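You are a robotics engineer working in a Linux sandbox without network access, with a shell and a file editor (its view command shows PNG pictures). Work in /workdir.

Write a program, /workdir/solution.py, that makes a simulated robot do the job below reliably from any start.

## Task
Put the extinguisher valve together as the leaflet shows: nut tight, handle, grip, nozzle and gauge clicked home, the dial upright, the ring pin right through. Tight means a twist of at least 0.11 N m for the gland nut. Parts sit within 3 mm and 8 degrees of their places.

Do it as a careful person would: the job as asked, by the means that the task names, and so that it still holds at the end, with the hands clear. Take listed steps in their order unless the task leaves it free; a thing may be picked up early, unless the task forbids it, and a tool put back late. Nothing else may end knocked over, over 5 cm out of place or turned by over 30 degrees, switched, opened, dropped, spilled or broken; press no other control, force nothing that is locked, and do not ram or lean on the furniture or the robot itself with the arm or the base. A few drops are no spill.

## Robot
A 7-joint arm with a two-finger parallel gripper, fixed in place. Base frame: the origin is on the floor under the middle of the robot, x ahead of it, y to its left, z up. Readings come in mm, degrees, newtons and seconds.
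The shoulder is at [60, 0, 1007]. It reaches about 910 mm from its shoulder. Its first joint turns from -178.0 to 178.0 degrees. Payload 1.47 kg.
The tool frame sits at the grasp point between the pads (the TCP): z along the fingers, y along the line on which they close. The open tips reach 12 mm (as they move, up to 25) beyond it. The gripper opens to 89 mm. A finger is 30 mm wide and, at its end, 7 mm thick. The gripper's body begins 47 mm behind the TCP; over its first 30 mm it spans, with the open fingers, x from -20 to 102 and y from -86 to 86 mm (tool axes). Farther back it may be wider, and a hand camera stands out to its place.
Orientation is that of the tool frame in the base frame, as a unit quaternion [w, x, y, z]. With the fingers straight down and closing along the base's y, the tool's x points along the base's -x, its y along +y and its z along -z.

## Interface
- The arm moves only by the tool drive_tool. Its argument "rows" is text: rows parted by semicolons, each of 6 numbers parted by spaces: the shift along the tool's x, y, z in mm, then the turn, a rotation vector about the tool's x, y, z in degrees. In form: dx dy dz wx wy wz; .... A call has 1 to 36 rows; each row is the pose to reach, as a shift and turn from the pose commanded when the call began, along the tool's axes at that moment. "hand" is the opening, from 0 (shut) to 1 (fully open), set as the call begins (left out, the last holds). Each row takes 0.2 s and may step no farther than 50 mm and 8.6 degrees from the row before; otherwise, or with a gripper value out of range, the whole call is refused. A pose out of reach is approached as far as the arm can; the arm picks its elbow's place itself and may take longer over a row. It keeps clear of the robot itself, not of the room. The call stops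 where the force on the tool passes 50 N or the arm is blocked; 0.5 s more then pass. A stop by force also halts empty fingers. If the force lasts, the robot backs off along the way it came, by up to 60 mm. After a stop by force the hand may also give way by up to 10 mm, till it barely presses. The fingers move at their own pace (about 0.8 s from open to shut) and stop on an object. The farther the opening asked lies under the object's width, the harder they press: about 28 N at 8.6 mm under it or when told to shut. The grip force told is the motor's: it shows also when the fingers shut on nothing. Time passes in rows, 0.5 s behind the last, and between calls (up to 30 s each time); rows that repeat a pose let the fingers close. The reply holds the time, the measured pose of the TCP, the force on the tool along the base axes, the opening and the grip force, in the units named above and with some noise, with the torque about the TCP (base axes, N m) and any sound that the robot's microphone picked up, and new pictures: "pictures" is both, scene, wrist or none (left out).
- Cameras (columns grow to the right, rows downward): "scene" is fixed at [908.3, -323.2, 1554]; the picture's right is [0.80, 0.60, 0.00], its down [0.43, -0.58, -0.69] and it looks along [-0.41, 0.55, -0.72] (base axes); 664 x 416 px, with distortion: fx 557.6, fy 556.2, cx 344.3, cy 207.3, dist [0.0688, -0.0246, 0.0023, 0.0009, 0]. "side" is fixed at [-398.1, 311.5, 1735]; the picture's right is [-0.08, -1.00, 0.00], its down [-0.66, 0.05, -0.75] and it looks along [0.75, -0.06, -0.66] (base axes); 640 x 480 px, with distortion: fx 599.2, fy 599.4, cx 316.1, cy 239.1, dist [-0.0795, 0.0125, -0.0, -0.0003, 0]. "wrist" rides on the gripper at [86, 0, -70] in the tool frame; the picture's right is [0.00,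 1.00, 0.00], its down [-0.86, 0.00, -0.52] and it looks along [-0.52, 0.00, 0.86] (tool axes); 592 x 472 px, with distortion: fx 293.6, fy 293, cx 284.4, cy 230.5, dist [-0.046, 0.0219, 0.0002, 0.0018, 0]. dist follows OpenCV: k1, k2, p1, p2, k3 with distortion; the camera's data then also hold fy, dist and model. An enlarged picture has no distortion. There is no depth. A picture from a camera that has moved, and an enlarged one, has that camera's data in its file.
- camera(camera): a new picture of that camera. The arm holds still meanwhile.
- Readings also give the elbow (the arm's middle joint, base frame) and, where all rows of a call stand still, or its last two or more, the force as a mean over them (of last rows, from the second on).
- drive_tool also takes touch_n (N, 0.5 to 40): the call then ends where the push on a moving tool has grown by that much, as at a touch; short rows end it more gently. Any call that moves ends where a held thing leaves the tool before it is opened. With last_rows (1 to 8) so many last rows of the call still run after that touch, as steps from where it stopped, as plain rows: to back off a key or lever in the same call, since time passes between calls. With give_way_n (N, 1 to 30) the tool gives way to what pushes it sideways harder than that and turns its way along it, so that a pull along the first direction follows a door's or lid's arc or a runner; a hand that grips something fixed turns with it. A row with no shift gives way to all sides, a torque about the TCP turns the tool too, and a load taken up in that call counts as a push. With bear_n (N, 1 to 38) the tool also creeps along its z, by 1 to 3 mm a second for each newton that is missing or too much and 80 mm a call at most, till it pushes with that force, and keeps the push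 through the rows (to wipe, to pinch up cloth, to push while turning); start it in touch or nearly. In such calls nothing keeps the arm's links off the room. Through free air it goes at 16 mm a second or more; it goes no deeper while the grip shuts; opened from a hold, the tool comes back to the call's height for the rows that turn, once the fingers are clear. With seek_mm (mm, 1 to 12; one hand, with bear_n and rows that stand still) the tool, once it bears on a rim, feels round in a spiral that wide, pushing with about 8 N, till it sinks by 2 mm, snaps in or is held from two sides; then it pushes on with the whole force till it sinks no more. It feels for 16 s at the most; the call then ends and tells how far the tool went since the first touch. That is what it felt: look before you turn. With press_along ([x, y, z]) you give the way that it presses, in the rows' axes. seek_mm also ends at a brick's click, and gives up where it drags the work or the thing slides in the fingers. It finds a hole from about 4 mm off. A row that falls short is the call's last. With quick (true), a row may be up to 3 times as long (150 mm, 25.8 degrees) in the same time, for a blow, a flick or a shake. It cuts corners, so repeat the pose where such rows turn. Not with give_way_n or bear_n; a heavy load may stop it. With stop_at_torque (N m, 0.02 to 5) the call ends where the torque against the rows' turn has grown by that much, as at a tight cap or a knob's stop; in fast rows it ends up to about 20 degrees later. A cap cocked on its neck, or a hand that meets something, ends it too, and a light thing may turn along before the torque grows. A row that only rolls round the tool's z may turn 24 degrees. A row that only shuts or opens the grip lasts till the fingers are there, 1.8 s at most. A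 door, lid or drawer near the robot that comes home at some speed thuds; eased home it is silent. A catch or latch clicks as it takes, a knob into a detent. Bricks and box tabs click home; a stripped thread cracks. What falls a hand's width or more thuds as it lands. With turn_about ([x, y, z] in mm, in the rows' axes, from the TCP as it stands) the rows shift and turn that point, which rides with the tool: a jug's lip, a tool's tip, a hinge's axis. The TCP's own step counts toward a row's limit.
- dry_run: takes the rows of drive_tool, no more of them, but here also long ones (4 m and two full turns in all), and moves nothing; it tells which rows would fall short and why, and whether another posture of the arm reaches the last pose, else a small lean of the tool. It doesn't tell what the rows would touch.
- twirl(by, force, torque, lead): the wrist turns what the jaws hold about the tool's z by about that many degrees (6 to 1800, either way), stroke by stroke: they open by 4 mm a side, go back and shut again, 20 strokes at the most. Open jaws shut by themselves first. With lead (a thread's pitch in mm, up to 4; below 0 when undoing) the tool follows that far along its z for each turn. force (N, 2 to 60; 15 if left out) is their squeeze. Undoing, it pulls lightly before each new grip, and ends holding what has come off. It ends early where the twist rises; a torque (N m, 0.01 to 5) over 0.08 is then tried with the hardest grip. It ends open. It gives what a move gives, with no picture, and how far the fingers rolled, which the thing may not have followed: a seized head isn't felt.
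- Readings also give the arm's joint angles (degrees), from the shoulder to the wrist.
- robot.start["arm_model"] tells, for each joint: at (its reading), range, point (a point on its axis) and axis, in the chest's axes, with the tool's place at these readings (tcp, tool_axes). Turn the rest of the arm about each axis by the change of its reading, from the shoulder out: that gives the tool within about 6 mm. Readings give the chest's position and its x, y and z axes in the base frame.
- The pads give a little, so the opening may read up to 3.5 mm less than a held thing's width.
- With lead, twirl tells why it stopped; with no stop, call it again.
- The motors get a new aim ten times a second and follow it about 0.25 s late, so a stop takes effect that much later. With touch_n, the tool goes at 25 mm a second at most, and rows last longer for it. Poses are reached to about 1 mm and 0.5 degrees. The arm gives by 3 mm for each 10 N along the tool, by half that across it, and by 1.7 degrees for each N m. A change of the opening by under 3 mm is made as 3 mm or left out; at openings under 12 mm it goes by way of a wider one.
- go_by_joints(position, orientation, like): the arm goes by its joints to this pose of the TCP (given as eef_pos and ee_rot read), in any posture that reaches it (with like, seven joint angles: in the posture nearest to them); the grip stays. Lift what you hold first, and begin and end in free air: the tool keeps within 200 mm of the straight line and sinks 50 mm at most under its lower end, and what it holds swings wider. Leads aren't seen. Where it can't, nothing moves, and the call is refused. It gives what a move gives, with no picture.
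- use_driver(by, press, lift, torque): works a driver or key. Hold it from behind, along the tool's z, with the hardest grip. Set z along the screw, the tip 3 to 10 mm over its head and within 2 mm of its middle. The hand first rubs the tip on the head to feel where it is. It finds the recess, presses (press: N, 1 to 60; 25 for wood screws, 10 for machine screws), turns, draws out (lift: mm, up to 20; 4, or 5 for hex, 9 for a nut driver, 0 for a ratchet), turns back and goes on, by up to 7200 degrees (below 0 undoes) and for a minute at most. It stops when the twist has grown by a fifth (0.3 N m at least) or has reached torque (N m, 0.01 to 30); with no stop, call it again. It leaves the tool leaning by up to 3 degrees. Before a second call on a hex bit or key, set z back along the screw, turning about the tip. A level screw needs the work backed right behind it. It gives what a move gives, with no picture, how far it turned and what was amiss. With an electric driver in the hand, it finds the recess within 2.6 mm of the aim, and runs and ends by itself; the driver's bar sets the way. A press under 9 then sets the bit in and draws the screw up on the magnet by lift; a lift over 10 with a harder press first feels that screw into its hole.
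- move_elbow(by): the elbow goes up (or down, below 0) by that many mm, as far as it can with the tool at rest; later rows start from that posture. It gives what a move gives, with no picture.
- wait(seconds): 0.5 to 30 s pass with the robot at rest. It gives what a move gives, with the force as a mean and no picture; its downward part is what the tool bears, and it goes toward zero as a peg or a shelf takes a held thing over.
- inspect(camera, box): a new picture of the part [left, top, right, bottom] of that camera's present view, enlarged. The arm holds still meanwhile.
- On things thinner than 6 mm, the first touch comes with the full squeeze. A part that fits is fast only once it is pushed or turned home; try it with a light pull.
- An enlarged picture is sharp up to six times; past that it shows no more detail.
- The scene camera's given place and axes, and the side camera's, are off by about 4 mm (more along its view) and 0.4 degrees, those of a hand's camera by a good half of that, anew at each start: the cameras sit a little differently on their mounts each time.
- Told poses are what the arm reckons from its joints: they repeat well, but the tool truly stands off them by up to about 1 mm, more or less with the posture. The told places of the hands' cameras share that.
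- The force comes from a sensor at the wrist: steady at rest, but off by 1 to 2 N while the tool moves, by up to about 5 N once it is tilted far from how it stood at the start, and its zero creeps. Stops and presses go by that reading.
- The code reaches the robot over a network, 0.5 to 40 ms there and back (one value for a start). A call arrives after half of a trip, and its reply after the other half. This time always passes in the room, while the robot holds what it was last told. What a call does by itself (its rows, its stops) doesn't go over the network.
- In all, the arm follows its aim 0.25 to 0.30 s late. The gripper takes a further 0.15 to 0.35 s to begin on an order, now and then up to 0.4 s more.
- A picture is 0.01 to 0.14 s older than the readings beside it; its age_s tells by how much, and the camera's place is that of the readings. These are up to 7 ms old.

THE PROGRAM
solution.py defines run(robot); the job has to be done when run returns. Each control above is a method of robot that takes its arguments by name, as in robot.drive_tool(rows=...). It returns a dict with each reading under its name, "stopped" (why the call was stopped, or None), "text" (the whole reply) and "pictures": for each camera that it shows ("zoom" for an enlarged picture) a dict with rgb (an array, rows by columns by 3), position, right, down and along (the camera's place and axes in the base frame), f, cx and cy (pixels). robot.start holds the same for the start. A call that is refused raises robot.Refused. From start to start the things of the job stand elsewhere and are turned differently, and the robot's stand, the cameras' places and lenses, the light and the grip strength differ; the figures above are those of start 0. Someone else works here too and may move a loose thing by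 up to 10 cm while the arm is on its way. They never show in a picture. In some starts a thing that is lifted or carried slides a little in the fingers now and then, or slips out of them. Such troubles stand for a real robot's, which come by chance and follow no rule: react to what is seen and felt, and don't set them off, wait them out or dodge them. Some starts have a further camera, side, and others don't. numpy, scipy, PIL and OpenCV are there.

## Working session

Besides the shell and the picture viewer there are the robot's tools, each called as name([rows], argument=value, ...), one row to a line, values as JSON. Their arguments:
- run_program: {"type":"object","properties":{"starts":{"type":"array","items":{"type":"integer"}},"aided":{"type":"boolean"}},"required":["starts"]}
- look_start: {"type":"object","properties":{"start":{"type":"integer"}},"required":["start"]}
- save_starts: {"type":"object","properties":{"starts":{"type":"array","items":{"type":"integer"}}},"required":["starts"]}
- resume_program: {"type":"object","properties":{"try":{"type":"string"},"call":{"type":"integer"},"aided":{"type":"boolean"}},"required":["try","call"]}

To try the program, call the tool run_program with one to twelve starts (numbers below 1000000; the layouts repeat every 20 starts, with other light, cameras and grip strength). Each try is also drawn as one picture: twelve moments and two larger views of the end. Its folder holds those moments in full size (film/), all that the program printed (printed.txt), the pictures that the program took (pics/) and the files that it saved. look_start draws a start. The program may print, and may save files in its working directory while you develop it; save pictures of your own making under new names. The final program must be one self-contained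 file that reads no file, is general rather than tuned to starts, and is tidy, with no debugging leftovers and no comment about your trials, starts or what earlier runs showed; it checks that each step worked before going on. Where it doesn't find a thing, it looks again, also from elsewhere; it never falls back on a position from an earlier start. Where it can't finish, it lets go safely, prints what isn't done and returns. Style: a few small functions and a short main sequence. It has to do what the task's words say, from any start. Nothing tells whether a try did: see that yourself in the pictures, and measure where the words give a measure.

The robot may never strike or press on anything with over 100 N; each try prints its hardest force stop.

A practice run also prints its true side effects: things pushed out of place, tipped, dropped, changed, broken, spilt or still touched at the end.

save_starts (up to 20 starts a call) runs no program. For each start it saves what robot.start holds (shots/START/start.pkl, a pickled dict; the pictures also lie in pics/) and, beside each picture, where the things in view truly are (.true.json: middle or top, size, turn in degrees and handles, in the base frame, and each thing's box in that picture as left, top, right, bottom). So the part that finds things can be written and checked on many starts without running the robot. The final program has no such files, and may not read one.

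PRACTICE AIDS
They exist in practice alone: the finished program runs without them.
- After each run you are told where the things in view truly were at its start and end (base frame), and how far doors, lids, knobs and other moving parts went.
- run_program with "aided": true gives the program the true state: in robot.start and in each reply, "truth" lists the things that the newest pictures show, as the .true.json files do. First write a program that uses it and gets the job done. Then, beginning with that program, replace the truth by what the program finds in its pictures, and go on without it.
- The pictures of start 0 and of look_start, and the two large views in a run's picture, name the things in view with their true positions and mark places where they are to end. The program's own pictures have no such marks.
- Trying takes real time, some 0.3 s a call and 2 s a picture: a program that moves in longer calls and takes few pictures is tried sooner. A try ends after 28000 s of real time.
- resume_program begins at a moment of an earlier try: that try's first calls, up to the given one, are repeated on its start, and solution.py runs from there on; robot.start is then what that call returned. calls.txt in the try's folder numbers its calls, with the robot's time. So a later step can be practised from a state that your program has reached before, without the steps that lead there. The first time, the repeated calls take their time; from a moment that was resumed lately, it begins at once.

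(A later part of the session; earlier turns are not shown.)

View /workdir/v/a.png

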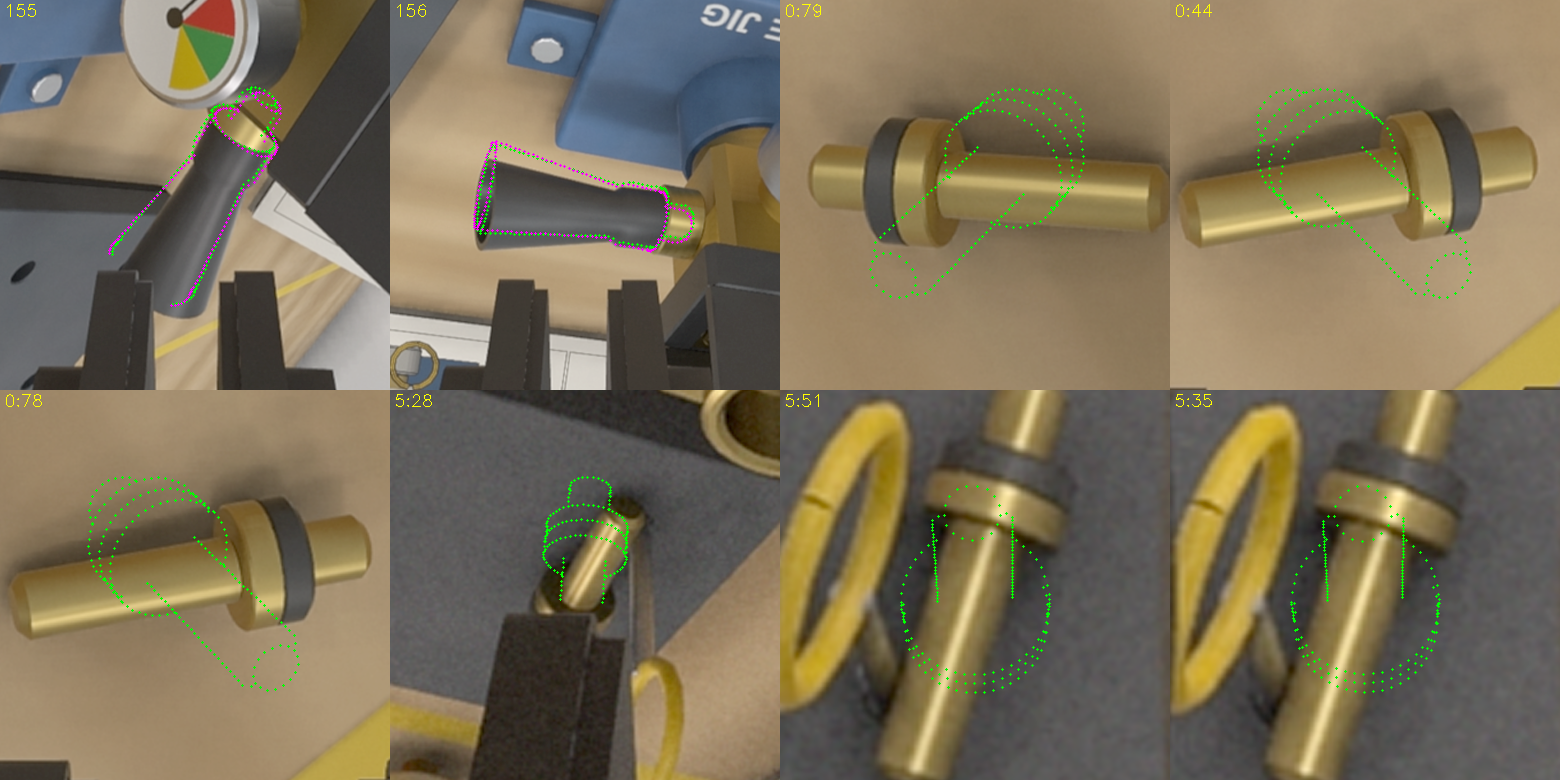

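```bash
cd /workdir; ls; wc -l src/*.py
```

```text
__pycache__
dev
pics
runs
shots
solution.py
src
start0
v
  231 src/1_geometry.py
  128 src/2_models.py
  231 src/3_vision.py
  158 src/4_arm.py
  123 src/5_parts.py
  120 src/6_cell.py
  195 src/7_find.py
  112 src/8_plan.py
  235 src/9_job.py
 1533 total
```

```bash
cd /workdir; cat src/1_geometry.py src/2_models.py
```

```text
"""Assemble the extinguisher valve in the leaflet's order.

Every thing is a small solid model, found by matching its edges in pictures of the wrist camera.
Grasps are chosen by checking the hand against those models and against the arm's reach.
Lengths are in mm, angles in degrees, poses are 4 x 4 matrices in the robot's base frame.
"""
from contextlib import suppress
from dataclasses import dataclass, replace
from functools import cached_property, lru_cache, partial
from itertools import chain, product

import cv2
import numpy as np
from scipy.spatial import ConvexHull
from scipy.spatial.transform import Rotation

X, Y, Z = np.eye(3)
SAME = np.eye(4)
COLOURS = ("blue", "red", "green", "gold", "dark", "bright", "wood")


class Trouble(Exception):
    """A step did not work out."""


class Lost(Trouble):
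    """Trying the step again would not help."""


# ---------------------------------------------------------------- poses

def norm(v):
    return np.sqrt(np.square(v).sum(-1))


def unit(v):
    return np.asarray(v, float) / (norm(v)[..., None] + 1e-12)


def pose(R=np.eye(3), p=(0, 0, 0)):
    T = np.eye(4)
    T[:3, :3], T[:3, 3] = R, p
    return T


def shift(v):
    return pose(p=v)


def nudge(d):
    """Pose from a shift and a rotation vector."""
    return pose(Rotation.from_rotvec(d[3:], degrees=True).as_matrix(), d[:3])


def twist(T):
    """Shift and rotation vector of a pose."""
    return np.r_[T[:3, 3], Rotation.from_matrix(T[:3, :3]).as_rotvec(degrees=True)]


def turn(axis, angle):
    return nudge(np.r_[0, 0, 0, unit(axis) * angle])


def frame(z, x, p=(0, 0, 0)):
    z = unit(z)
    y = unit(np.cross(z, x))
    return pose(np.column_stack([np.cross(y, z), y, z]), p)


def inv(T):
    return pose(T[:3, :3].T, -T[:3, :3].T @ T[:3, 3])


def apply(T, points):
    return np.asarray(points) @ T[:3, :3].T + T[:3, 3]


def heading(azimuth, elevation=0):
    a, e = np.radians([azimuth, elevation])
    return np.array([np.cos(a) * np.cos(e), np.sin(a) * np.cos(e), np.sin(e)])


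def angle(a, b):
    return np.degrees(np.arccos(np.clip(np.dot(unit(a), unit(b)), -1, 1)))


def spins(step, end=360):
    return [turn(Z, a) for a in np.arange(0, end, step)]


def around(axis, count):
    F = frame(axis, np.eye(3)[np.argmin(np.abs(axis))])
    a = (np.arange(count) + .5) * 2 * np.pi / count
    return np.outer(np.cos(a), F[:3, 0]) + np.outer(np.sin(a), F[:3, 1])


def grid(xs, ys, z=0.):
    return np.array([(x, y, z) for x in xs for y in ys], float)


# ---------------------------------------------------------------- solid models

def rect(x0, x1, y0, y1, bevel=0):
    if not bevel:
        return [(x0, y0), (x1, y0), (x1, y1), (x0, y1)]
    return [(x0 + bevel, y0), (x1 - bevel, y0), (x1, y0 + bevel), (x1, y1 - bevel),
            (x1 - bevel, y1), (x0 + bevel, y1), (x0, y1 - bevel), (x0, y0 + bevel)]


class Shape:
    """Convex solids with the edges and colours that a camera sees of them."""

    def __init__(self, pitch=1.5):
        self.pitch = pitch
        self.edges = np.zeros((0, 8))      # point, tangent, radius of a round outline, its slope
        self.cloud = np.zeros((0, 3))
        self.solids = []
        self.painted, self.colours = np.zeros((0, 3)), np.zeros(0, int)

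    def add(self, points, tangent, radius=0., slope=0.):
        for side in (1, -1) if np.any(radius) else (1,):
            one = side * np.ones(len(points))
            rows = np.column_stack([points, np.broadcast_to(tangent, points.shape), one * radius, one * slope])
            self.edges = np.vstack([self.edges, rows])

    def line(self, a, b, r0=0., r1=0.):
        a, b = np.array(a, float), np.array(b, float)
        count = int(norm(b - a) / self.pitch)
        t = (np.arange(count) + .5) / max(count, 1)
        self.add(a + np.outer(t, b - a), unit(b - a), r0 + t * (r1 - r0), (r1 - r0) / norm(b - a))
        return self

    def path(self, *points):
            self.line(a, b)
        return self

    def circle(self, centre, axis, radius, tube=0.):
        out = around(axis, max(12, int(2 * np.pi * radius / self.pitch)))
        self.add(centre + radius * out, np.cross(axis, out), tube)
        if tube:
            self.cloud = np.vstack([self.cloud] + [centre + radius * out + tube * d for d in (out, axis, -axis)])
        return self

    def solid(self, foot, top):
        planes = ConvexHull(np.vstack([foot, top])).equations
        self.solids.append(planes[np.unique(planes.round(3), axis=0, return_index=True)[1]])
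        ends = [(c, np.roll(c, 1, 0)) for c in (foot, top)] + [(foot, top)]
        lines = [np.linspace(a, b, int(norm(b - a) / (2.5 * self.pitch)) + 1, endpoint=False)
                 for starts, stops in ends for a, b in zip(starts, stops)]
        self.cloud = np.vstack([self.cloud, (foot + top).mean(0) / 2] + lines)

    def prism(self, outline, low, high, axis=2):
        foot, top = (np.insert(np.array(outline, float), axis, v, axis=1) for v in (low, high))
        self.solid(foot, top)
        self.path(*foot, foot[0]).path(*top, top[0])
        for a, b in zip(foot, top):
            self.line(a, b)
        return self

    def cone(self, z0, r0, z1, r1, rims=(0, 1), origin=(0, 0, 0), axis=Z):
        ends = [(origin + axis * z0, r0), (origin + axis * z1, r1)]
        self.solid(*(c + r * around(axis, 14) for c, r in ends))
        self.line(ends[0][0], ends[1][0], r0, r1)
        for i in rims:
            self.circle(ends[i][0], axis, ends[i][1])
        return self

    def paint(self, colour, points):
        self.painted = np.vstack([self.painted, points])
        self.colours = np.r_[self.colours, [COLOURS.index(colour)] * len(points)]
        return self

    @cached_property
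    def planes(self):
        most = max(map(len, self.solids))
        return np.array([np.resize(s, (most, 4)) for s in self.solids], np.float32).transpose(1, 0, 2)

    @cached_property
    def middle(self):
        return (self.cloud.min(0) + self.cloud.max(0)) / 2

    @cached_property
    def radius(self):
        return norm(self.cloud - self.middle).max()

    def heights(self, points):
        """Height of each point over each face: faces x solids x points."""
        return self.planes[..., :3] @ points.T.astype(np.float32) + self.planes[..., 3:]

    def contains(self, points):
        return self.heights(points).max(0).min(0) < 0

    def distances(self, points, moves, within):
        """Least distance to the points, up to `within`, after each of some moves of them all."""
        reach = within + norm(moves).max()
        heights = self.heights(points[norm(points - self.middle) < self.radius + reach])
        solids, near = np.nonzero(heights.max(0) < reach)
        rises = self.planes[..., :3] @ moves.T.astype(np.float32)
        return (heights[:, solids, near, None] + rises[:, solids]).max(0).min(0, initial=within)

    def hides(self, points, eye, shrink):
        start = self.heights(points) + shrink
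        rate = self.heights(eye[None]) + shrink - start
        t = -start / np.where(np.abs(rate) < 1e-6, 1e-6, rate)
        enter = np.maximum(np.where(rate < 0, t, 0).max(0), 0)
        return (enter < np.where(rate >= 0, t, 1 - 18 / norm(eye - points)).min(0)).any(0)

    def outline(self, eye, most):
        edges = self.edges[np.linspace(0, len(self.edges) - 1, min(most, len(self.edges))).astype(int)]
        side = unit(np.cross(edges[:, 3:6], eye - edges[:, :3]))
        return edges[:, :3] + edges[:, 6:7] * side, edges[:, 3:6] + edges[:, 7:8] * side


def bottom(shape, T):
    return (shape.cloud @ T[2, :3]).min() + T[2, 3]


def clearances(shape, T, moves, others, within):
    """Least gap, up to `within`, between other placed shapes and a placed shape after each of some moves."""
    gaps = np.full(len(moves), float(within))
    for other, U in others:
        D = inv(U) @ T
        if norm(apply(D, shape.middle) - other.middle) < shape.radius + other.radius + within + norm(moves).max():
            gaps = np.minimum(gaps, other.distances(apply(D, shape.cloud), moves @ U[:3, :3], within))
            gaps = np.minimum(gaps, shape.distances(apply(inv(D), other.cloud), -moves @ T[:3, :3], within))
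    return gaps


def clearance(shape, T, others, within=30.):
    return clearances(shape, T, np.zeros((1, 3)), others, within)[0]
# ---------------------------------------------------------------- the hand and the things

FULL_OPENING = 89.
CAMERA = frame([-.5177, 0, .8555], Y, [86, 0, -70])


def tip_reach(opening):
    """How far the finger tips stand beyond the TCP: the fingers swing on links."""
    return np.sqrt(55 ** 2 - (opening / 2 - 8.8) ** 2) - 29.6


@lru_cache(None)
def hand_shape(opening, sweep=0):
    """The hand at an opening, with the room that its fingers take to open by `sweep` more."""
    shape, tip = Shape(4), tip_reach(opening)
    inner, outer, elbow = opening / 2, (opening + sweep) / 2, 52 + .385 * (opening + sweep)
    for k in (1, -1):
        shape.prism(rect(k * inner, k * (outer + 7), tip - 20, tip), -15, 15, 0)
        link = [(inner, tip - 20), (outer + 13, tip - 20), (outer + 20, tip - 42), (elbow, -38), (elbow, -62), (inner, -62)]
        shape.prism([(k * y, z) for y, z in link], -16, 16, 0)
    shape.pitch = 10
    shape.prism([(-20, -47), (20, -47), (38, -140), (-38, -140)], -52, 52, 1)
    shape.prism(rect(-62, -25, -130, -85), -20, 20, 1)
    shape.prism([(70, -79), (102, -60), (116, -85), (86, -104)], -18, 18, 1)
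    shape.prism([(90, -85), (98, -95), (38, -135), (30, -125)], -6, 6, 1)
    return shape.prism(rect(-50, 50, -50, 50, 29), -290, -140)


def body_shape():
    """The valve body on its jig: x towards the nozzle's port, the gauge's port towards -y."""
    shape = Shape(3).prism(rect(-49.6, 49.6, -39.7, 39.7), 0, 9.8).prism(rect(-71.9, 71.9, -11.9, 11.9), 0, 3.7)
    shape.pitch = 2
    shape.cone(10, 19, 35, 19, [1]).cone(35, 15.5, 45, 15.5, []).prism(rect(-20, 20, -18, 18, 3), 45, 77)
    shape.prism(rect(-15, 15, -14, 14, 1.5), 76, 87.5).cone(87, 11, 98.3, 11, [1]).circle(98.6 * Z, Z, 8.4)
    for axis, face in ((X, 30), (-Y, 28)):
        shape.cone(17, 9.5, face - .3, 9.5, [1], 60 * Z, axis).circle(60 * Z + (face - 1.4) * axis, axis, 4.8)
    shape.paint("blue", grid((-42, -25, 25, 42), (-15, 0, 15, 32), 10)).paint("blue", grid((-54, 54), (-8, 8), 4))
    return shape.paint("gold", [(0, -17.5, 72), (19.5, 0, 72), (0, 17.5, 60), (-19.5, 0, 60), (13, 0, 88), (-13, 0, 88)])


def holder_shape():
    """The parts' holder, with a peg at both ends because they are hard to tell apart."""
    shape = Shape(4).prism(rect(-55, 55, -85, 85, 4), 0, 17.8)
    for k in (1, -1):
        shape.solid(*((30 * k, 60 * k, z) + 4 * around(Z, 8) for z in (17, 25)))
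    return shape.paint("dark", grid((-47, 0, 47), (-77, -30, 30, 77), 18))


def leaflet_shape():
    """The leaflet on its stand, from the middle of its lower edge backwards."""
    shape = Shape(10).path((-210, 60, 105), (-210, 0, 0), (210, 0, 0), (210, 60, 105))
    shape.solid(*(np.array([(x, 0, 0), (x, 200, 0), (x, 165, 275), (x, 150, 275)]) for x in (-212, 212)))
    shape.paint("bright", grid(range(-200, 201, 25), (3,), 7))
    return shape.paint("wood", grid(range(-200, 201, 50), (-10,))).paint("wood", grid((-222, 222), (-5, 0, 5)))


def spring_shape():
    shape = Shape(1).cone(.5, 6.9, 23.5, 6.9).circle(.5 * Z, Z, 5.1).circle(23.5 * Z, Z, 5.1)
    shape.paint("bright", [6.9 * d + z * Z for z in (6, 12, 18) for d in around(Z, 10)])
    return shape.paint("bright", [6 * d + z * Z for z in (.5, 23.5) for d in around(Z, 8)])


def stem_shape():
    shape = Shape(1).cone(0, 4, 9, 4, [0]).cone(9, 7.8, 12.4, 7.8).cone(12.4, 7.9, 16, 7.9, [1])
    shape.cone(16, 4, 42.7, 4, []).cone(42.7, 4, 44, 2.8, [1])
    return shape.paint("gold", [4 * d + z * Z for z in (22, 30, 38) for d in around(Z, 6)])


def nut_shape():
    shape = Shape(1.2).cone(0, 13.3, 16, 13.3).circle(16 * Z, Z, 4.9).circle(0 * Z, Z, 10.8)
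    return shape.paint("bright", [r * d + z * Z for r, z in ((9, 16), (13.3, 5), (13.3, 11), (12, 0)) for d in around(Z, 10)])


def bonnet_shape():
    """A part of the job next door that looks much like the nut."""
    shape = Shape(1.5).cone(0, 15.5, 18, 15.5).circle(18 * Z, Z, 4.2)
    return shape.paint("bright", 10 * around(Z, 8) + 18 * Z)


def handle_shape():
    shape = Shape(2).prism(rect(-20.9, 25, -18.6, 18.6), 0, 11.8).prism(rect(-89, -20.9, .5, 9.8), -9.4, 9.4, 1)
    cheek = [(-20.9, 11.8), (25, 11.8), (25, 48.3), (19.2, 54), (-15.1, 54), (-20.9, 48.3)]
    for k in (1, -1):
        shape.prism(cheek, 15.8 * k, 18.8 * k, 1).circle(np.array([-12, 18.8 * k, 42]), Y, 3)
        shape.paint("dark", [(x, 18.8 * k, z) for x in (-14, 2, 18) for z in (8, 28, 48)])
        shape.paint("dark", [(x, 9.4 * k, 5) for x in range(-84, -25, 11)])
    shape.paint("dark", grid(range(-84, -25, 11), (0,), 10))
    return shape.cone(-16, 3, 16, 3, [], (20, 0, 46.5), Y)


def grip_shape():
    side = [(-107, 0), (8.6, 0), (8.6, 12), (4.8, 15.8), (-39, 15.8), (-104.6, 9.3), (-107, 5)]
    shape = Shape(2).prism(side, -13.8, 13.8, 1)
    for y in (-13.8, 13.8):
        shape.path((-3.6, y, 0), (-3.6, y, 3), (3.6, y, 3), (3.6, y, 0))
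        shape.paint("red", [(x, y, 5) for x in range(-100, 0, 19)])
    for x in range(-100, 5, 20):
        shape.paint("red", grid((x,), (-9, 9), min(15.8, 19.7 + .1 * x))).paint("red", grid((x,), (-9, 9), 0))
    return shape


def pin_shape():
    shape = Shape(1.2).cone(0, 1.9, 45.3, 1.9, []).circle(59.5 * Z, Y, 12.8, 1.5)
    return shape.paint("gold", 12.8 * around(Y, 12) + 59.5 * Z)


def gauge_shape():
    """The dial faces +z, with the green field towards +y."""
    shape = Shape(1.2).cone(0, 4.5, 10, 4.5, [0]).cone(10, 15, 23.4, 15).cone(23.4, 15, 24.7, 13.8, [1])
    dial = 24.7 * Z
    shape.path(*(dial + 11.4 * heading(a) for a in np.linspace(20, 160, 19)))
    for a in (20, 66.7, 113.3):
        shape.line(dial + 2.5 * heading(a), dial + 11 * heading(a))
    for colour, a in (("gold", 43), ("green", 90), ("red", 137)):
        shape.paint(colour, [dial + 8 * heading(a - 7), dial + 8 * heading(a + 7)])
    shape.paint("bright", [dial + 7 * heading(a) for a in (230, 270, 310)]).paint("bright", 15 * around(Z, 12) + 17 * Z)
    return shape.paint("gold", 9 * around(Z, 6) + 10 * Z)


def nozzle_shape():
    shape = Shape(1.2).cone(0, 3.2, 1.2, 4.4, [0]).cone(1.2, 4.4, 9, 4.4, []).cone(9, 8, 19, 8, [0])
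    shape.cone(19, 8, 20.8, 6.8, []).cone(20.8, 6.8, 55.2, 11.5, [1])
    return shape.paint("dark", [r * d + z * Z for z, r in ((14, 8), (30, 8.1), (40, 9.4), (50, 10.8)) for d in around(Z, 7)])


BODY, HOLDER, LEAFLET = body_shape(), holder_shape(), leaflet_shape()
UPRIGHT = Shape(4).cone(10, 19, 45, 19).prism(rect(-20, 30, -28, 18, 5), 45, 77).cone(77, 16, 99, 11)
SOCKETS = grid((-30, 30), (-60, 0, 60))
```

```bash
cd /workdir; cat src/3_vision.py src/4_arm.py
```

```text
# ---------------------------------------------------------------- pictures

BINS = 8
WOOD = np.array([120, 100, 73])


def ramp(x, zero, one):
    return np.clip((x - zero) / (one - zero), 0, 1)


class View:
    """An undistorted picture with its camera's pose and whatever of the hand may hide things in it."""

    def __init__(self, picture, mount=SAME, screens=(), wood=WOOD):
        self.rgb, self.f, self.centre = picture["rgb"], picture["f"], np.array([picture["cx"], picture["cy"]])
        if "dist" in picture:
            K = np.array([[self.f, 0, self.centre[0]], [0, self.f, self.centre[1]], [0, 0, 1]])
            self.rgb = cv2.undistort(self.rgb, K, np.array(picture["dist"], float))
        self.told = frame(picture["along"], picture["right"], picture["position"])
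        self.T = self.told @ mount
        self.screens, self.wood = list(screens), wood
        self.size = np.array(self.rgb.shape[1::-1])
        self.cache = {}

    @property
    def eye(self):
        return self.T[:3, 3]

    @property
    def lens(self):
        return np.array([[self.f, 0, self.centre[0]], [0, self.f, self.centre[1]], [0, 0, 1]]) @ self.T[:3, :3].T

    def project(self, points):
        local = (points - self.eye) @ self.T[:3, :3]
        return self.centre + self.f * local[..., :2] / np.maximum(local[..., 2:], 1), local[..., 2]

    def covers(self, points, margin=3):
        uv = self.project(points)[0]
        return ((uv > margin) & (uv < self.size - 1 - margin)).all(-1)

    def sees(self, points, others=()):
        seen = self.covers(points)
        for shape, T in [*self.screens, *others]:
            seen[seen] = ~shape.hides(apply(inv(T), points[seen]), apply(inv(T), self.eye), -.7)
        return seen

    @cached_property
    def clear(self):
        """Map of the pixels that no screen takes up."""
        columns, rows = self.size // 8
        pixels = grid((np.arange(columns) + .5) * self.size[0] / columns, (np.arange(rows) + .5) * self.size[1] / rows, 1)
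        seen = self.sees(self.eye + 900 * pixels @ np.linalg.inv(self.lens).T).reshape(columns, rows).T
        return cv2.resize(np.uint8(seen), (self.size + 1) // 2, interpolation=cv2.INTER_NEAREST)

    def read(self, image, points):
        """A map's values at the points, and 0 beyond its borders."""
        u, v = np.rint(self.project(points)[0] / 2).astype(int).T
        return image[np.clip(v, 0, image.shape[0] - 1), np.clip(u, 0, image.shape[1] - 1)] * self.covers(points)

    def on_plane(self, uv, z):
        ray = self.T[:3, :3] @ np.r_[(uv - self.centre) / self.f, 1]
        return self.eye + ray * (z - self.eye[2]) / ray[2]

    def smooth(self, sigma, low=(0, 0), high=(None, None)):
        return cv2.GaussianBlur(np.sqrt(self.rgb[low[1]:high[1], low[0]:high[0]] + np.float32(8)), (0, 0), max(1, sigma))

    def sample(self, uv, sigma):
        low = np.maximum(uv.min((0, 1)) - 3 * sigma - 3, 0).astype(int)
        image = self.smooth(sigma, low, (uv.max((0, 1)) + 3 * sigma + 4).astype(int))
        return cv2.remap(image, np.float32(uv - low), None, cv2.INTER_LINEAR, borderMode=cv2.BORDER_REPLICATE)

    def colours(self):
        """How much each pixel looks like each of COLOURS, judged against the bench's wood."""
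        r, g, b = np.log((self.smooth(1) ** 2 - 6) / np.float32(self.wood + 2)).transpose(2, 0, 1)
        blue, red, gold = ramp(b - r, .72, .92), ramp(r - g, .25, .55), ramp(g - b, .15, .4)
        grey = ramp(b - r, .25, .42) * (1 - blue)
        wood = ramp(b - r, .32, .2) * (1 - red) * (1 - gold)
        return [blue, red, ramp(g - r, .35, .6) * ramp(g - b, -.3, -.1), gold * (1 - red),
                grey * ramp(g, -.1, -.35), grey * ramp(g, -.35, -.1), wood]

    def evidence(self, slack):
        """Maps in per cent at half size: how near an edge of each direction lies, then how near each colour."""
        slack = int(np.clip(round(1.5 ** round(np.log(slack) / np.log(1.5))), 2, 17))
        if slack not in self.cache:
            image = self.smooth(slack / 3)
            gx, gy = (cv2.Sobel(image, -1, *d) * max(1, slack / 3) / 8 for d in ((1, 0), (0, 1)))
            strength = ramp(np.sqrt((gx * gx + gy * gy).sum(2)), .05, .25)
            direction = np.arctan2(2 * (gx * gy).sum(2), (gx * gx - gy * gy).sum(2))
            disc = cv2.getStructuringElement(cv2.MORPH_ELLIPSE, (2 * (slack // 2) + 1,) * 2)
            edges = (strength * ramp(np.cos(direction - 2 * np.pi * k / BINS), .5, .9) for k in range(BINS))
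            edges = np.array([cv2.GaussianBlur(cv2.dilate(m, disc), (0, 0), slack / 3)[::2, ::2] for m in edges])
            colours = [cv2.dilate(m, disc)[::2, ::2] for m in self.colours()]
            self.cache[slack] = np.int8(100 * np.concatenate([edges - .5 * np.roll(edges, BINS // 2, 0), colours]))
        return self.cache[slack]


def visible_edges(shape, T, view, most=2000):
    """Points of the edges that the shape turns to the camera, and the edges' normals in the picture."""
    eye = apply(inv(T), view.eye)
    points, tangents = shape.outline(eye, most)
    front = ~shape.hides(points, eye, .3)
    points, tangents = apply(T, points[front]), tangents[front] @ T[:3, :3].T
    uv, depth = view.project(points)
    along = view.project(points + tangents)[0] - uv
    keep = norm(along) * depth / view.f > .25
    return points[keep], unit(along[keep])[:, ::-1] * [1, -1]


def match_edges(shape, T, view, reach, others):
    """For each visible edge point: its place, its plane's normal, the way to the picture's edge, that edge's strength."""
    points, normals = visible_edges(shape, T, view)
    seen = view.sees(points, others)
    points, normals = points[seen], normals[seen]
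    if not len(points):
        return points, points, np.zeros(0), np.zeros(0)
    uv, depth = view.project(points)
    scale = view.f / np.median(depth)
    step = max(reach * scale, 2.5) / 8
    line = uv[:, None] + step * np.arange(-10, 11)[:, None] * normals[:, None]
    aside = max(1.5, .35 * scale) * normals[:, None, ::-1] * [1, -1]
    profile = view.sample(np.vstack([line - aside, line, line + aside]), .7 * step).reshape(3, -1, 21, 3).mean(0)
    slope = norm(profile[:, 2:] - profile[:, :-2]) * max(1, .7 * step) / (2 * step)
    before, here, after = slope[:, :-2], slope[:, 1:-1], slope[:, 2:]
    peaks = (here > before) & (here >= after)
    best = (peaks * np.sqrt(here) * np.exp(-.7 * (np.arange(-8, 9) / 8) ** 2)).argmax(1)
    a, b, c, found = (v[np.arange(len(best)), best] for v in (before, here, after, peaks))
    offset = step * (best - 8 + np.clip(.5 * (a - c) / np.minimum(a - 2 * b + c, -1e-6), -.5, .5))
    planes = np.column_stack([normals, -(normals * (uv - view.centre)).sum(1) / view.f]) @ view.T[:3, :3].T
    return points, planes, offset * depth / view.f, found * ramp(b, .04, .24)


def motion_rows(points, planes, F):
    """How the points move along the plane normals under small shifts and turns of frame F."""
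    n = planes @ F[:3, :3]
    return np.hstack([n, np.radians(np.cross(apply(inv(F), points), n))])


def fit(shape, T, views, play, others=(), axes=None, reaches=(2.5, 1.7, 1.2, .8, .5, .5), mount_play=None, tolerance=.4):
    """Refine a pose by its edges; `play` is its uncertainty along and about `axes` (else the base's, at its middle).

    With `mount_play` the views' common camera mount is refined too. Returns the pose and the share of edges found.
    """
    F = shift(apply(T, shape.middle)) if axes is None else axes
    prior = np.diag(.5 / np.maximum(np.r_[play, mount_play or [0] * 6], 1e-3)) ** 2
    start, mounts, x = T, [v.T for v in views], np.zeros(12)
    for reach in reaches:
        matches = [match_edges(shape, T, v, reach, others) for v in views]
        J = np.vstack([np.hstack([motion_rows(*m[:2], F), -motion_rows(*m[:2], v.T)]) for m, v in zip(matches, views)])
        offset, strength = (np.concatenate([m[i] for m in matches]) for i in (2, 3))
        share = np.concatenate([np.full(len(m[2]), 16 / max(len(m[2]), 40)) for m in matches])
        step = np.zeros(12)
        for _ in range(6):
            weight = share * strength / (1 + ((offset - J @ step) / (reach / 3)) ** 2)
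            step = np.linalg.solve(J.T * weight @ J + prior, J.T @ (weight * offset) - prior @ x)
        x += step
        T = F @ nudge(x[:6]) @ inv(F) @ start
        for view, mount in zip(views, mounts):
            view.T = mount @ nudge(x[6:]) if mount_play else mount
    return T, (strength * (np.abs(offset - J @ step) < tolerance)).sum() / max(len(offset), 20)


def edge_marks(shape, T, view):
    """Edge points of a placed shape, and the evidence map in which each should score."""
    points, normals = visible_edges(shape, T, view, 150)
    return points, np.round(np.arctan2(normals[:, 1], normals[:, 0]) * BINS / np.pi).astype(int) % BINS


def colour_marks(shape, T, view):
    """Painted points of a placed shape and their maps. Bright metal mirrors the bench except near its top."""
    points = apply(T, shape.painted)
    mirroring = (shape.colours == COLOURS.index("bright")) & (points[:, 2] < points[:, 2].max() - 4)
    front = ~shape.hides(shape.painted, apply(inv(T), view.eye), .6) & ~mirroring
    return points[front], BINS + shape.colours[front]


def support(marks, shape, T, spots, views, slack):
    """How well the views bear out the marks of the shape at pose T, shifted to each of some close-lying spots."""
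    middle, total, weight = spots.mean(0), np.zeros(len(spots)), np.zeros(len(spots))
    for view in views:
        points, kinds = marks(shape, shift(middle) @ T, view)
        if len(points):
            maps = view.evidence(slack * view.f / norm(middle + T[:3, 3] - view.eye))
            rays, moves = (np.float32(view.lens @ p.T) for p in (points - view.eye, spots - middle))
            u, v, w = rays[:, None] + moves[..., None]
            u, v = u / (2 * w), v / (2 * w)
            inside = cv2.remap(view.clear, u, v, cv2.INTER_NEAREST)
            values = cv2.remap(maps.reshape(-1, maps.shape[2]), u, v + np.float32(kinds * maps.shape[1]), cv2.INTER_NEAREST)
            total += (values * inside).mean(1) / 100
            weight += inside.mean(1)
    return total / np.maximum(weight + .03, .8)


def matched(shape, T, views, play, others=(), axes=None, slack=2.4):
    """A pose fitted to the views, and how well its edges and colours then agree with them."""
    T, edges = fit(shape, T, views, play, others, axes, tolerance=slack / 4)
    colours = support(colour_marks, shape, pose(T[:3, :3]), T[None, :3, 3], views, slack / 2)[0]
    return T, .65 * edges + .35 * colours


def scores(shape, T, spots, views, slack):
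    """Edges and colours together; the edges are tried only where the colours fit."""
    marks = support(colour_marks, shape, T, spots, views, slack) / 3
    likely = marks > .15
    if likely.any():
        marks[likely] += support(edge_marks, shape, T, spots[likely], views, slack) * 2 / 3
    return marks


def search(shape, poses, spots, views, slack, count=6):
    """The best few distinct placements among the poses shifted to the spots, as (score, pose)."""
    if not len(spots):
        return []
    found = []
    tiles = np.unique(np.floor((spots[:, :2] - spots[:, :2].min(0)) / 80), axis=0, return_inverse=True)[1].ravel()
    for near in (spots[tiles == tile] for tile in range(tiles.max() + 1)):
        middle = near.mean(0) + 15 * Z
        facing = sorted(views, key=lambda v: angle(middle - v.eye, v.T[:3, 2]) + 40 * (1 - v.read(v.clear, near + 15 * Z).mean()))
        for T in poses:
            marks = scores(shape, T, near, facing[:3 + int(shape.radius > 200)], slack)
            found += [(marks[i], shift(near[i]) @ T) for i in np.argsort(-marks)[:6] if marks[i] > .3]
    best = []
    for mark, T in sorted(found, key=lambda f: -f[0]):
        if all(norm(apply(T, shape.middle) - apply(U, shape.middle)) > 15 for _, U in best):
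            best.append((mark, T))
            if len(best) == count:
                break
    return best


# ---------------------------------------------------------------- the arm

class Chain:
    """The arm's kinematics, for many postures at once."""

    def __init__(self, start):
        model, chest = start["arm_model"], pose(np.array(start["chest axes"]).T, start["chest position"])
        self.zero, (self.low, self.high) = np.array(model["at"]), np.array(model["range"]).T
        self.points, self.axes = apply(chest, model["point"]), unit(model["axis"]) @ chest[:3, :3].T
        self.tool = chest @ pose(np.array(model["tool_axes"]).T, model["tcp"])
        self.shoulder = self.points[0]

    def forward(self, q):
        """Tool poses, and a point and the direction of each joint's axis."""
        T, (points, axes) = np.tile(SAME, (len(q), 1, 1)), np.zeros((2, len(q), 7, 3))
        turns = Rotation.from_rotvec(((q - self.zero)[..., None] * self.axes).reshape(-1, 3), degrees=True)
        for i, R in enumerate(turns.as_matrix().reshape(-1, 7, 3, 3).swapaxes(0, 1)):
            axes[:, i], points[:, i] = T[:, :3, :3] @ self.axes[i], T[:, :3, :3] @ self.points[i] + T[:, :3, 3]
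            T[:, :3, :3] = T[:, :3, :3] @ R
            T[:, :3, 3] = points[:, i] - T[:, :3, :3] @ self.points[i]
        return T @ self.tool, points, axes

    def solve(self, goals, q, rounds=30, wrap=False):
        """Postures near q that reach the goals, and whether each does."""
        goals, q = np.array(goals), np.array(np.broadcast_to(q, (len(goals), 7)), float)
        for _ in range(rounds):
            T, points, axes = self.forward(q)
            off = Rotation.from_matrix(goals[:, :3, :3] @ T[:, :3, :3].swapaxes(1, 2)).as_rotvec()
            error = np.hstack([(goals[:, :3, 3] - T[:, :3, 3]) / 300, off])
            J = np.concatenate([np.cross(axes, T[:, None, :3, 3] - points) / 300, axes], 2)
            step = np.degrees(J @ np.linalg.solve(J.swapaxes(1, 2) @ J + 1e-3 * np.eye(6), error[..., None]))[..., 0]
            q += step * np.minimum(1, 25 / (np.abs(step).max(1, keepdims=True) + 1e-9))
            if wrap:
                q[:, 6] = (q[:, 6] + 180) % 360 - 180
            q = np.clip(q, self.low, self.high)
        return q, np.abs(error).max(1) < 2e-3

    def strain(self, q, table):
        """Cost of postures: infinite at the joints' ends, with a flipped wrist, a low arm or close to the robot's column."""
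        T, points, _ = self.forward(q)
        room = np.minimum(q - self.low, self.high - q).min(1)
        hand = [T[:, :3, 3], points[:, 4], T[:, :3, :3] @ CAMERA[:3, 3] + T[:, :3, 3], T[:, :3, 3] - 260 * T[:, :3, 2]]
        column = np.min([norm((p - self.shoulder)[:, :2]) for p in hand], 0)
        cost = (q[:, 2] / 70) ** 2 + (q[:, 4] / 120) ** 2 + 2 * ramp(room, 35, 8) + 2 * ramp(q[:, 3], 65, 35)
        high = (points[:, 3, 2] > self.shoulder[2]) & (points[:, 4:, 2].min(1) > table + 85)
        good = high & (room > 8) & (q[:, 3] > 35) & (q[:, 3] < 166) & (q[:, 5] > 3) & (column > 165)
        return np.where(good, cost + 2 * ramp(column, 240, 165), np.inf)

    def postures(self, goals, table):
        """The easiest posture for each goal, and its strain."""
        goals = np.array(goals)
        wrist = goals[:, :3, 3] - 250 * goals[:, :3, 2] - self.shoulder
        seeds = np.array([(0, 15, 0, 100, 0, 60, 0), (0, 15, 0, 100, 70, 50, -90), (0, 15, 0, 100, -70, 50, 90)], float)
        seeds = seeds[:, None].repeat(len(goals), 1)
        seeds[..., 0] = np.degrees(np.arctan2(wrist[:, 1], wrist[:, 0]))
        q, reached = self.solve(np.tile(goals, (len(seeds), 1, 1)), seeds.reshape(-1, 7), wrap=True)
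        strain = np.where(reached, self.strain(q, table), np.inf).reshape(len(seeds), -1)
        best = strain.argmin(0), np.arange(len(goals))
        return q.reshape(seeds.shape)[best], strain[best]


class Arm:
    """The robot's controls in terms of base-frame poses."""

    def __init__(self, robot):
        self.robot, self.reading, self.chain = robot, robot.start, Chain(robot.start)
        self.aim, self.mount, self.wood, self.clicked = self.T, SAME, WOOD, False
        self.lens = self.call("camera", camera="wrist")["pictures"]["wrist"]

    @property
    def T(self):
        return pose(Rotation.from_quat(np.roll(self.reading["ee_rot"], -1)).as_matrix(), self.reading["eef_pos"])

    @property
    def q(self):
        return np.array(self.reading["joint angles"])

    @property
    def opening(self):
        return self.reading["gripper_width"]

    @property
    def force(self):
        return np.array(self.reading.get("mean force", self.reading["force"]))

    def call(self, control, **arguments):
        try:
            reply = getattr(self.robot, control)(**arguments)
        except self.robot.Refused as refusal:
            raise Trouble(f"{control} was refused: {refusal}") from None
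        self.clicked |= "snap" in str(reply.get("heard"))
        if "gripper_width" in reply:
            self.reading = reply
        return reply

    def line(self, T, step=40., rest=0, opening=None, **options):
        """Go straight to T in rows of at most `step`, then stand for `rest` rows. True if nothing stopped it."""
        way = twist(inv(self.aim) @ T)
        count = max(1, int(np.ceil(max(norm(way[:3]) / step, norm(way[3:]) / min(8, step)))))
        if count + rest > 36:
            halfway = self.aim @ nudge(way / 2)
            return self.line(halfway, step, 0, opening, **options) and self.line(T, step, rest, **options)
        rows = ";".join(" ".join(f"{v:.3f}" for v in way * min(1, (i + 1) / count)) for i in range(count + rest))
        if opening is not None:
            options["hand"] = float(np.clip(opening / FULL_OPENING, 0, 1))
        stopped = self.call("drive_tool", rows=rows, **options)["stopped"]
        self.aim = self.T if stopped else T
        return not stopped

    def home_in(self, T):
        """Go straight to T and take out what the arm then lacks of it."""
        self.line(T, 15, 1)
        if np.abs(twist(inv(T) @ self.T)).max() > .6:
            self.line(T @ inv(self.T) @ self.aim, 15, 1)

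    def advance(self, way, length, **guard):
        """Go so far along a direction from where the arm aims. Returns how much of it was left."""
        start = self.T[:3, 3]
        self.line(shift(length * way) @ self.aim, 3 if guard else 15, 1, **guard)
        return length - (self.T[:3, 3] - start) @ way

    def seek(self, way):
        """Bear lightly along a direction and feel round for an opening."""
        along = (way @ self.T[:3, :3]).tolist()
        self.call("drive_tool", rows=";".join(["0 0 0 0 0 0"] * 3), bear_n=8, seek_mm=4, press_along=along)
        self.aim = self.T

    def press(self, way, length, most, idle):
        """Push on in steps, giving way to the sides, up to a click, a length or a force over the `idle` reading."""
        start = self.T[:3, 3]
        for _ in range(25):
            load = self.force - idle
            if self.clicked or -load @ way > most or (self.T[:3, 3] - start) @ way > length:
                break
            if not self.line(shift(2.5 * way + .2 * (load - load @ way * way)) @ self.aim, rest=2):
                break
        self.line(self.T)

    def fingers(self, opening):
        self.line(self.aim, opening=opening)

    def swing(self, T, q):
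        """Go by the joints to pose T in posture q."""
        orientation = np.roll(Rotation.from_matrix(T[:3, :3]).as_quat(), 1)
        self.call("go_by_joints", position=T[:3, 3].tolist(), orientation=orientation.tolist(), like=q.tolist())
        self.aim = self.T

    def picture(self, point, radius):
        """An enlarged wrist picture that takes in a ball about the point."""
        local = apply(inv(self.T @ CAMERA @ self.mount), point)
        size = np.array(self.lens["rgb"].shape[1::-1])
        half = size * np.clip(self.lens["f"] * radius / max(local[2], 1) / size[1], 1 / 12, .49)
        middle = np.array([self.lens["cx"], self.lens["cy"]]) + self.lens["f"] * local[:2] / max(local[2], 1)
        middle = np.clip(middle, half, size - half)
        reply = self.call("inspect", camera="wrist", box=[int(v) for v in np.r_[middle - half, middle + half]])
        return View(reply["pictures"]["zoom"], self.mount, [(hand_shape(round(self.opening)), self.T)], self.wood)
```

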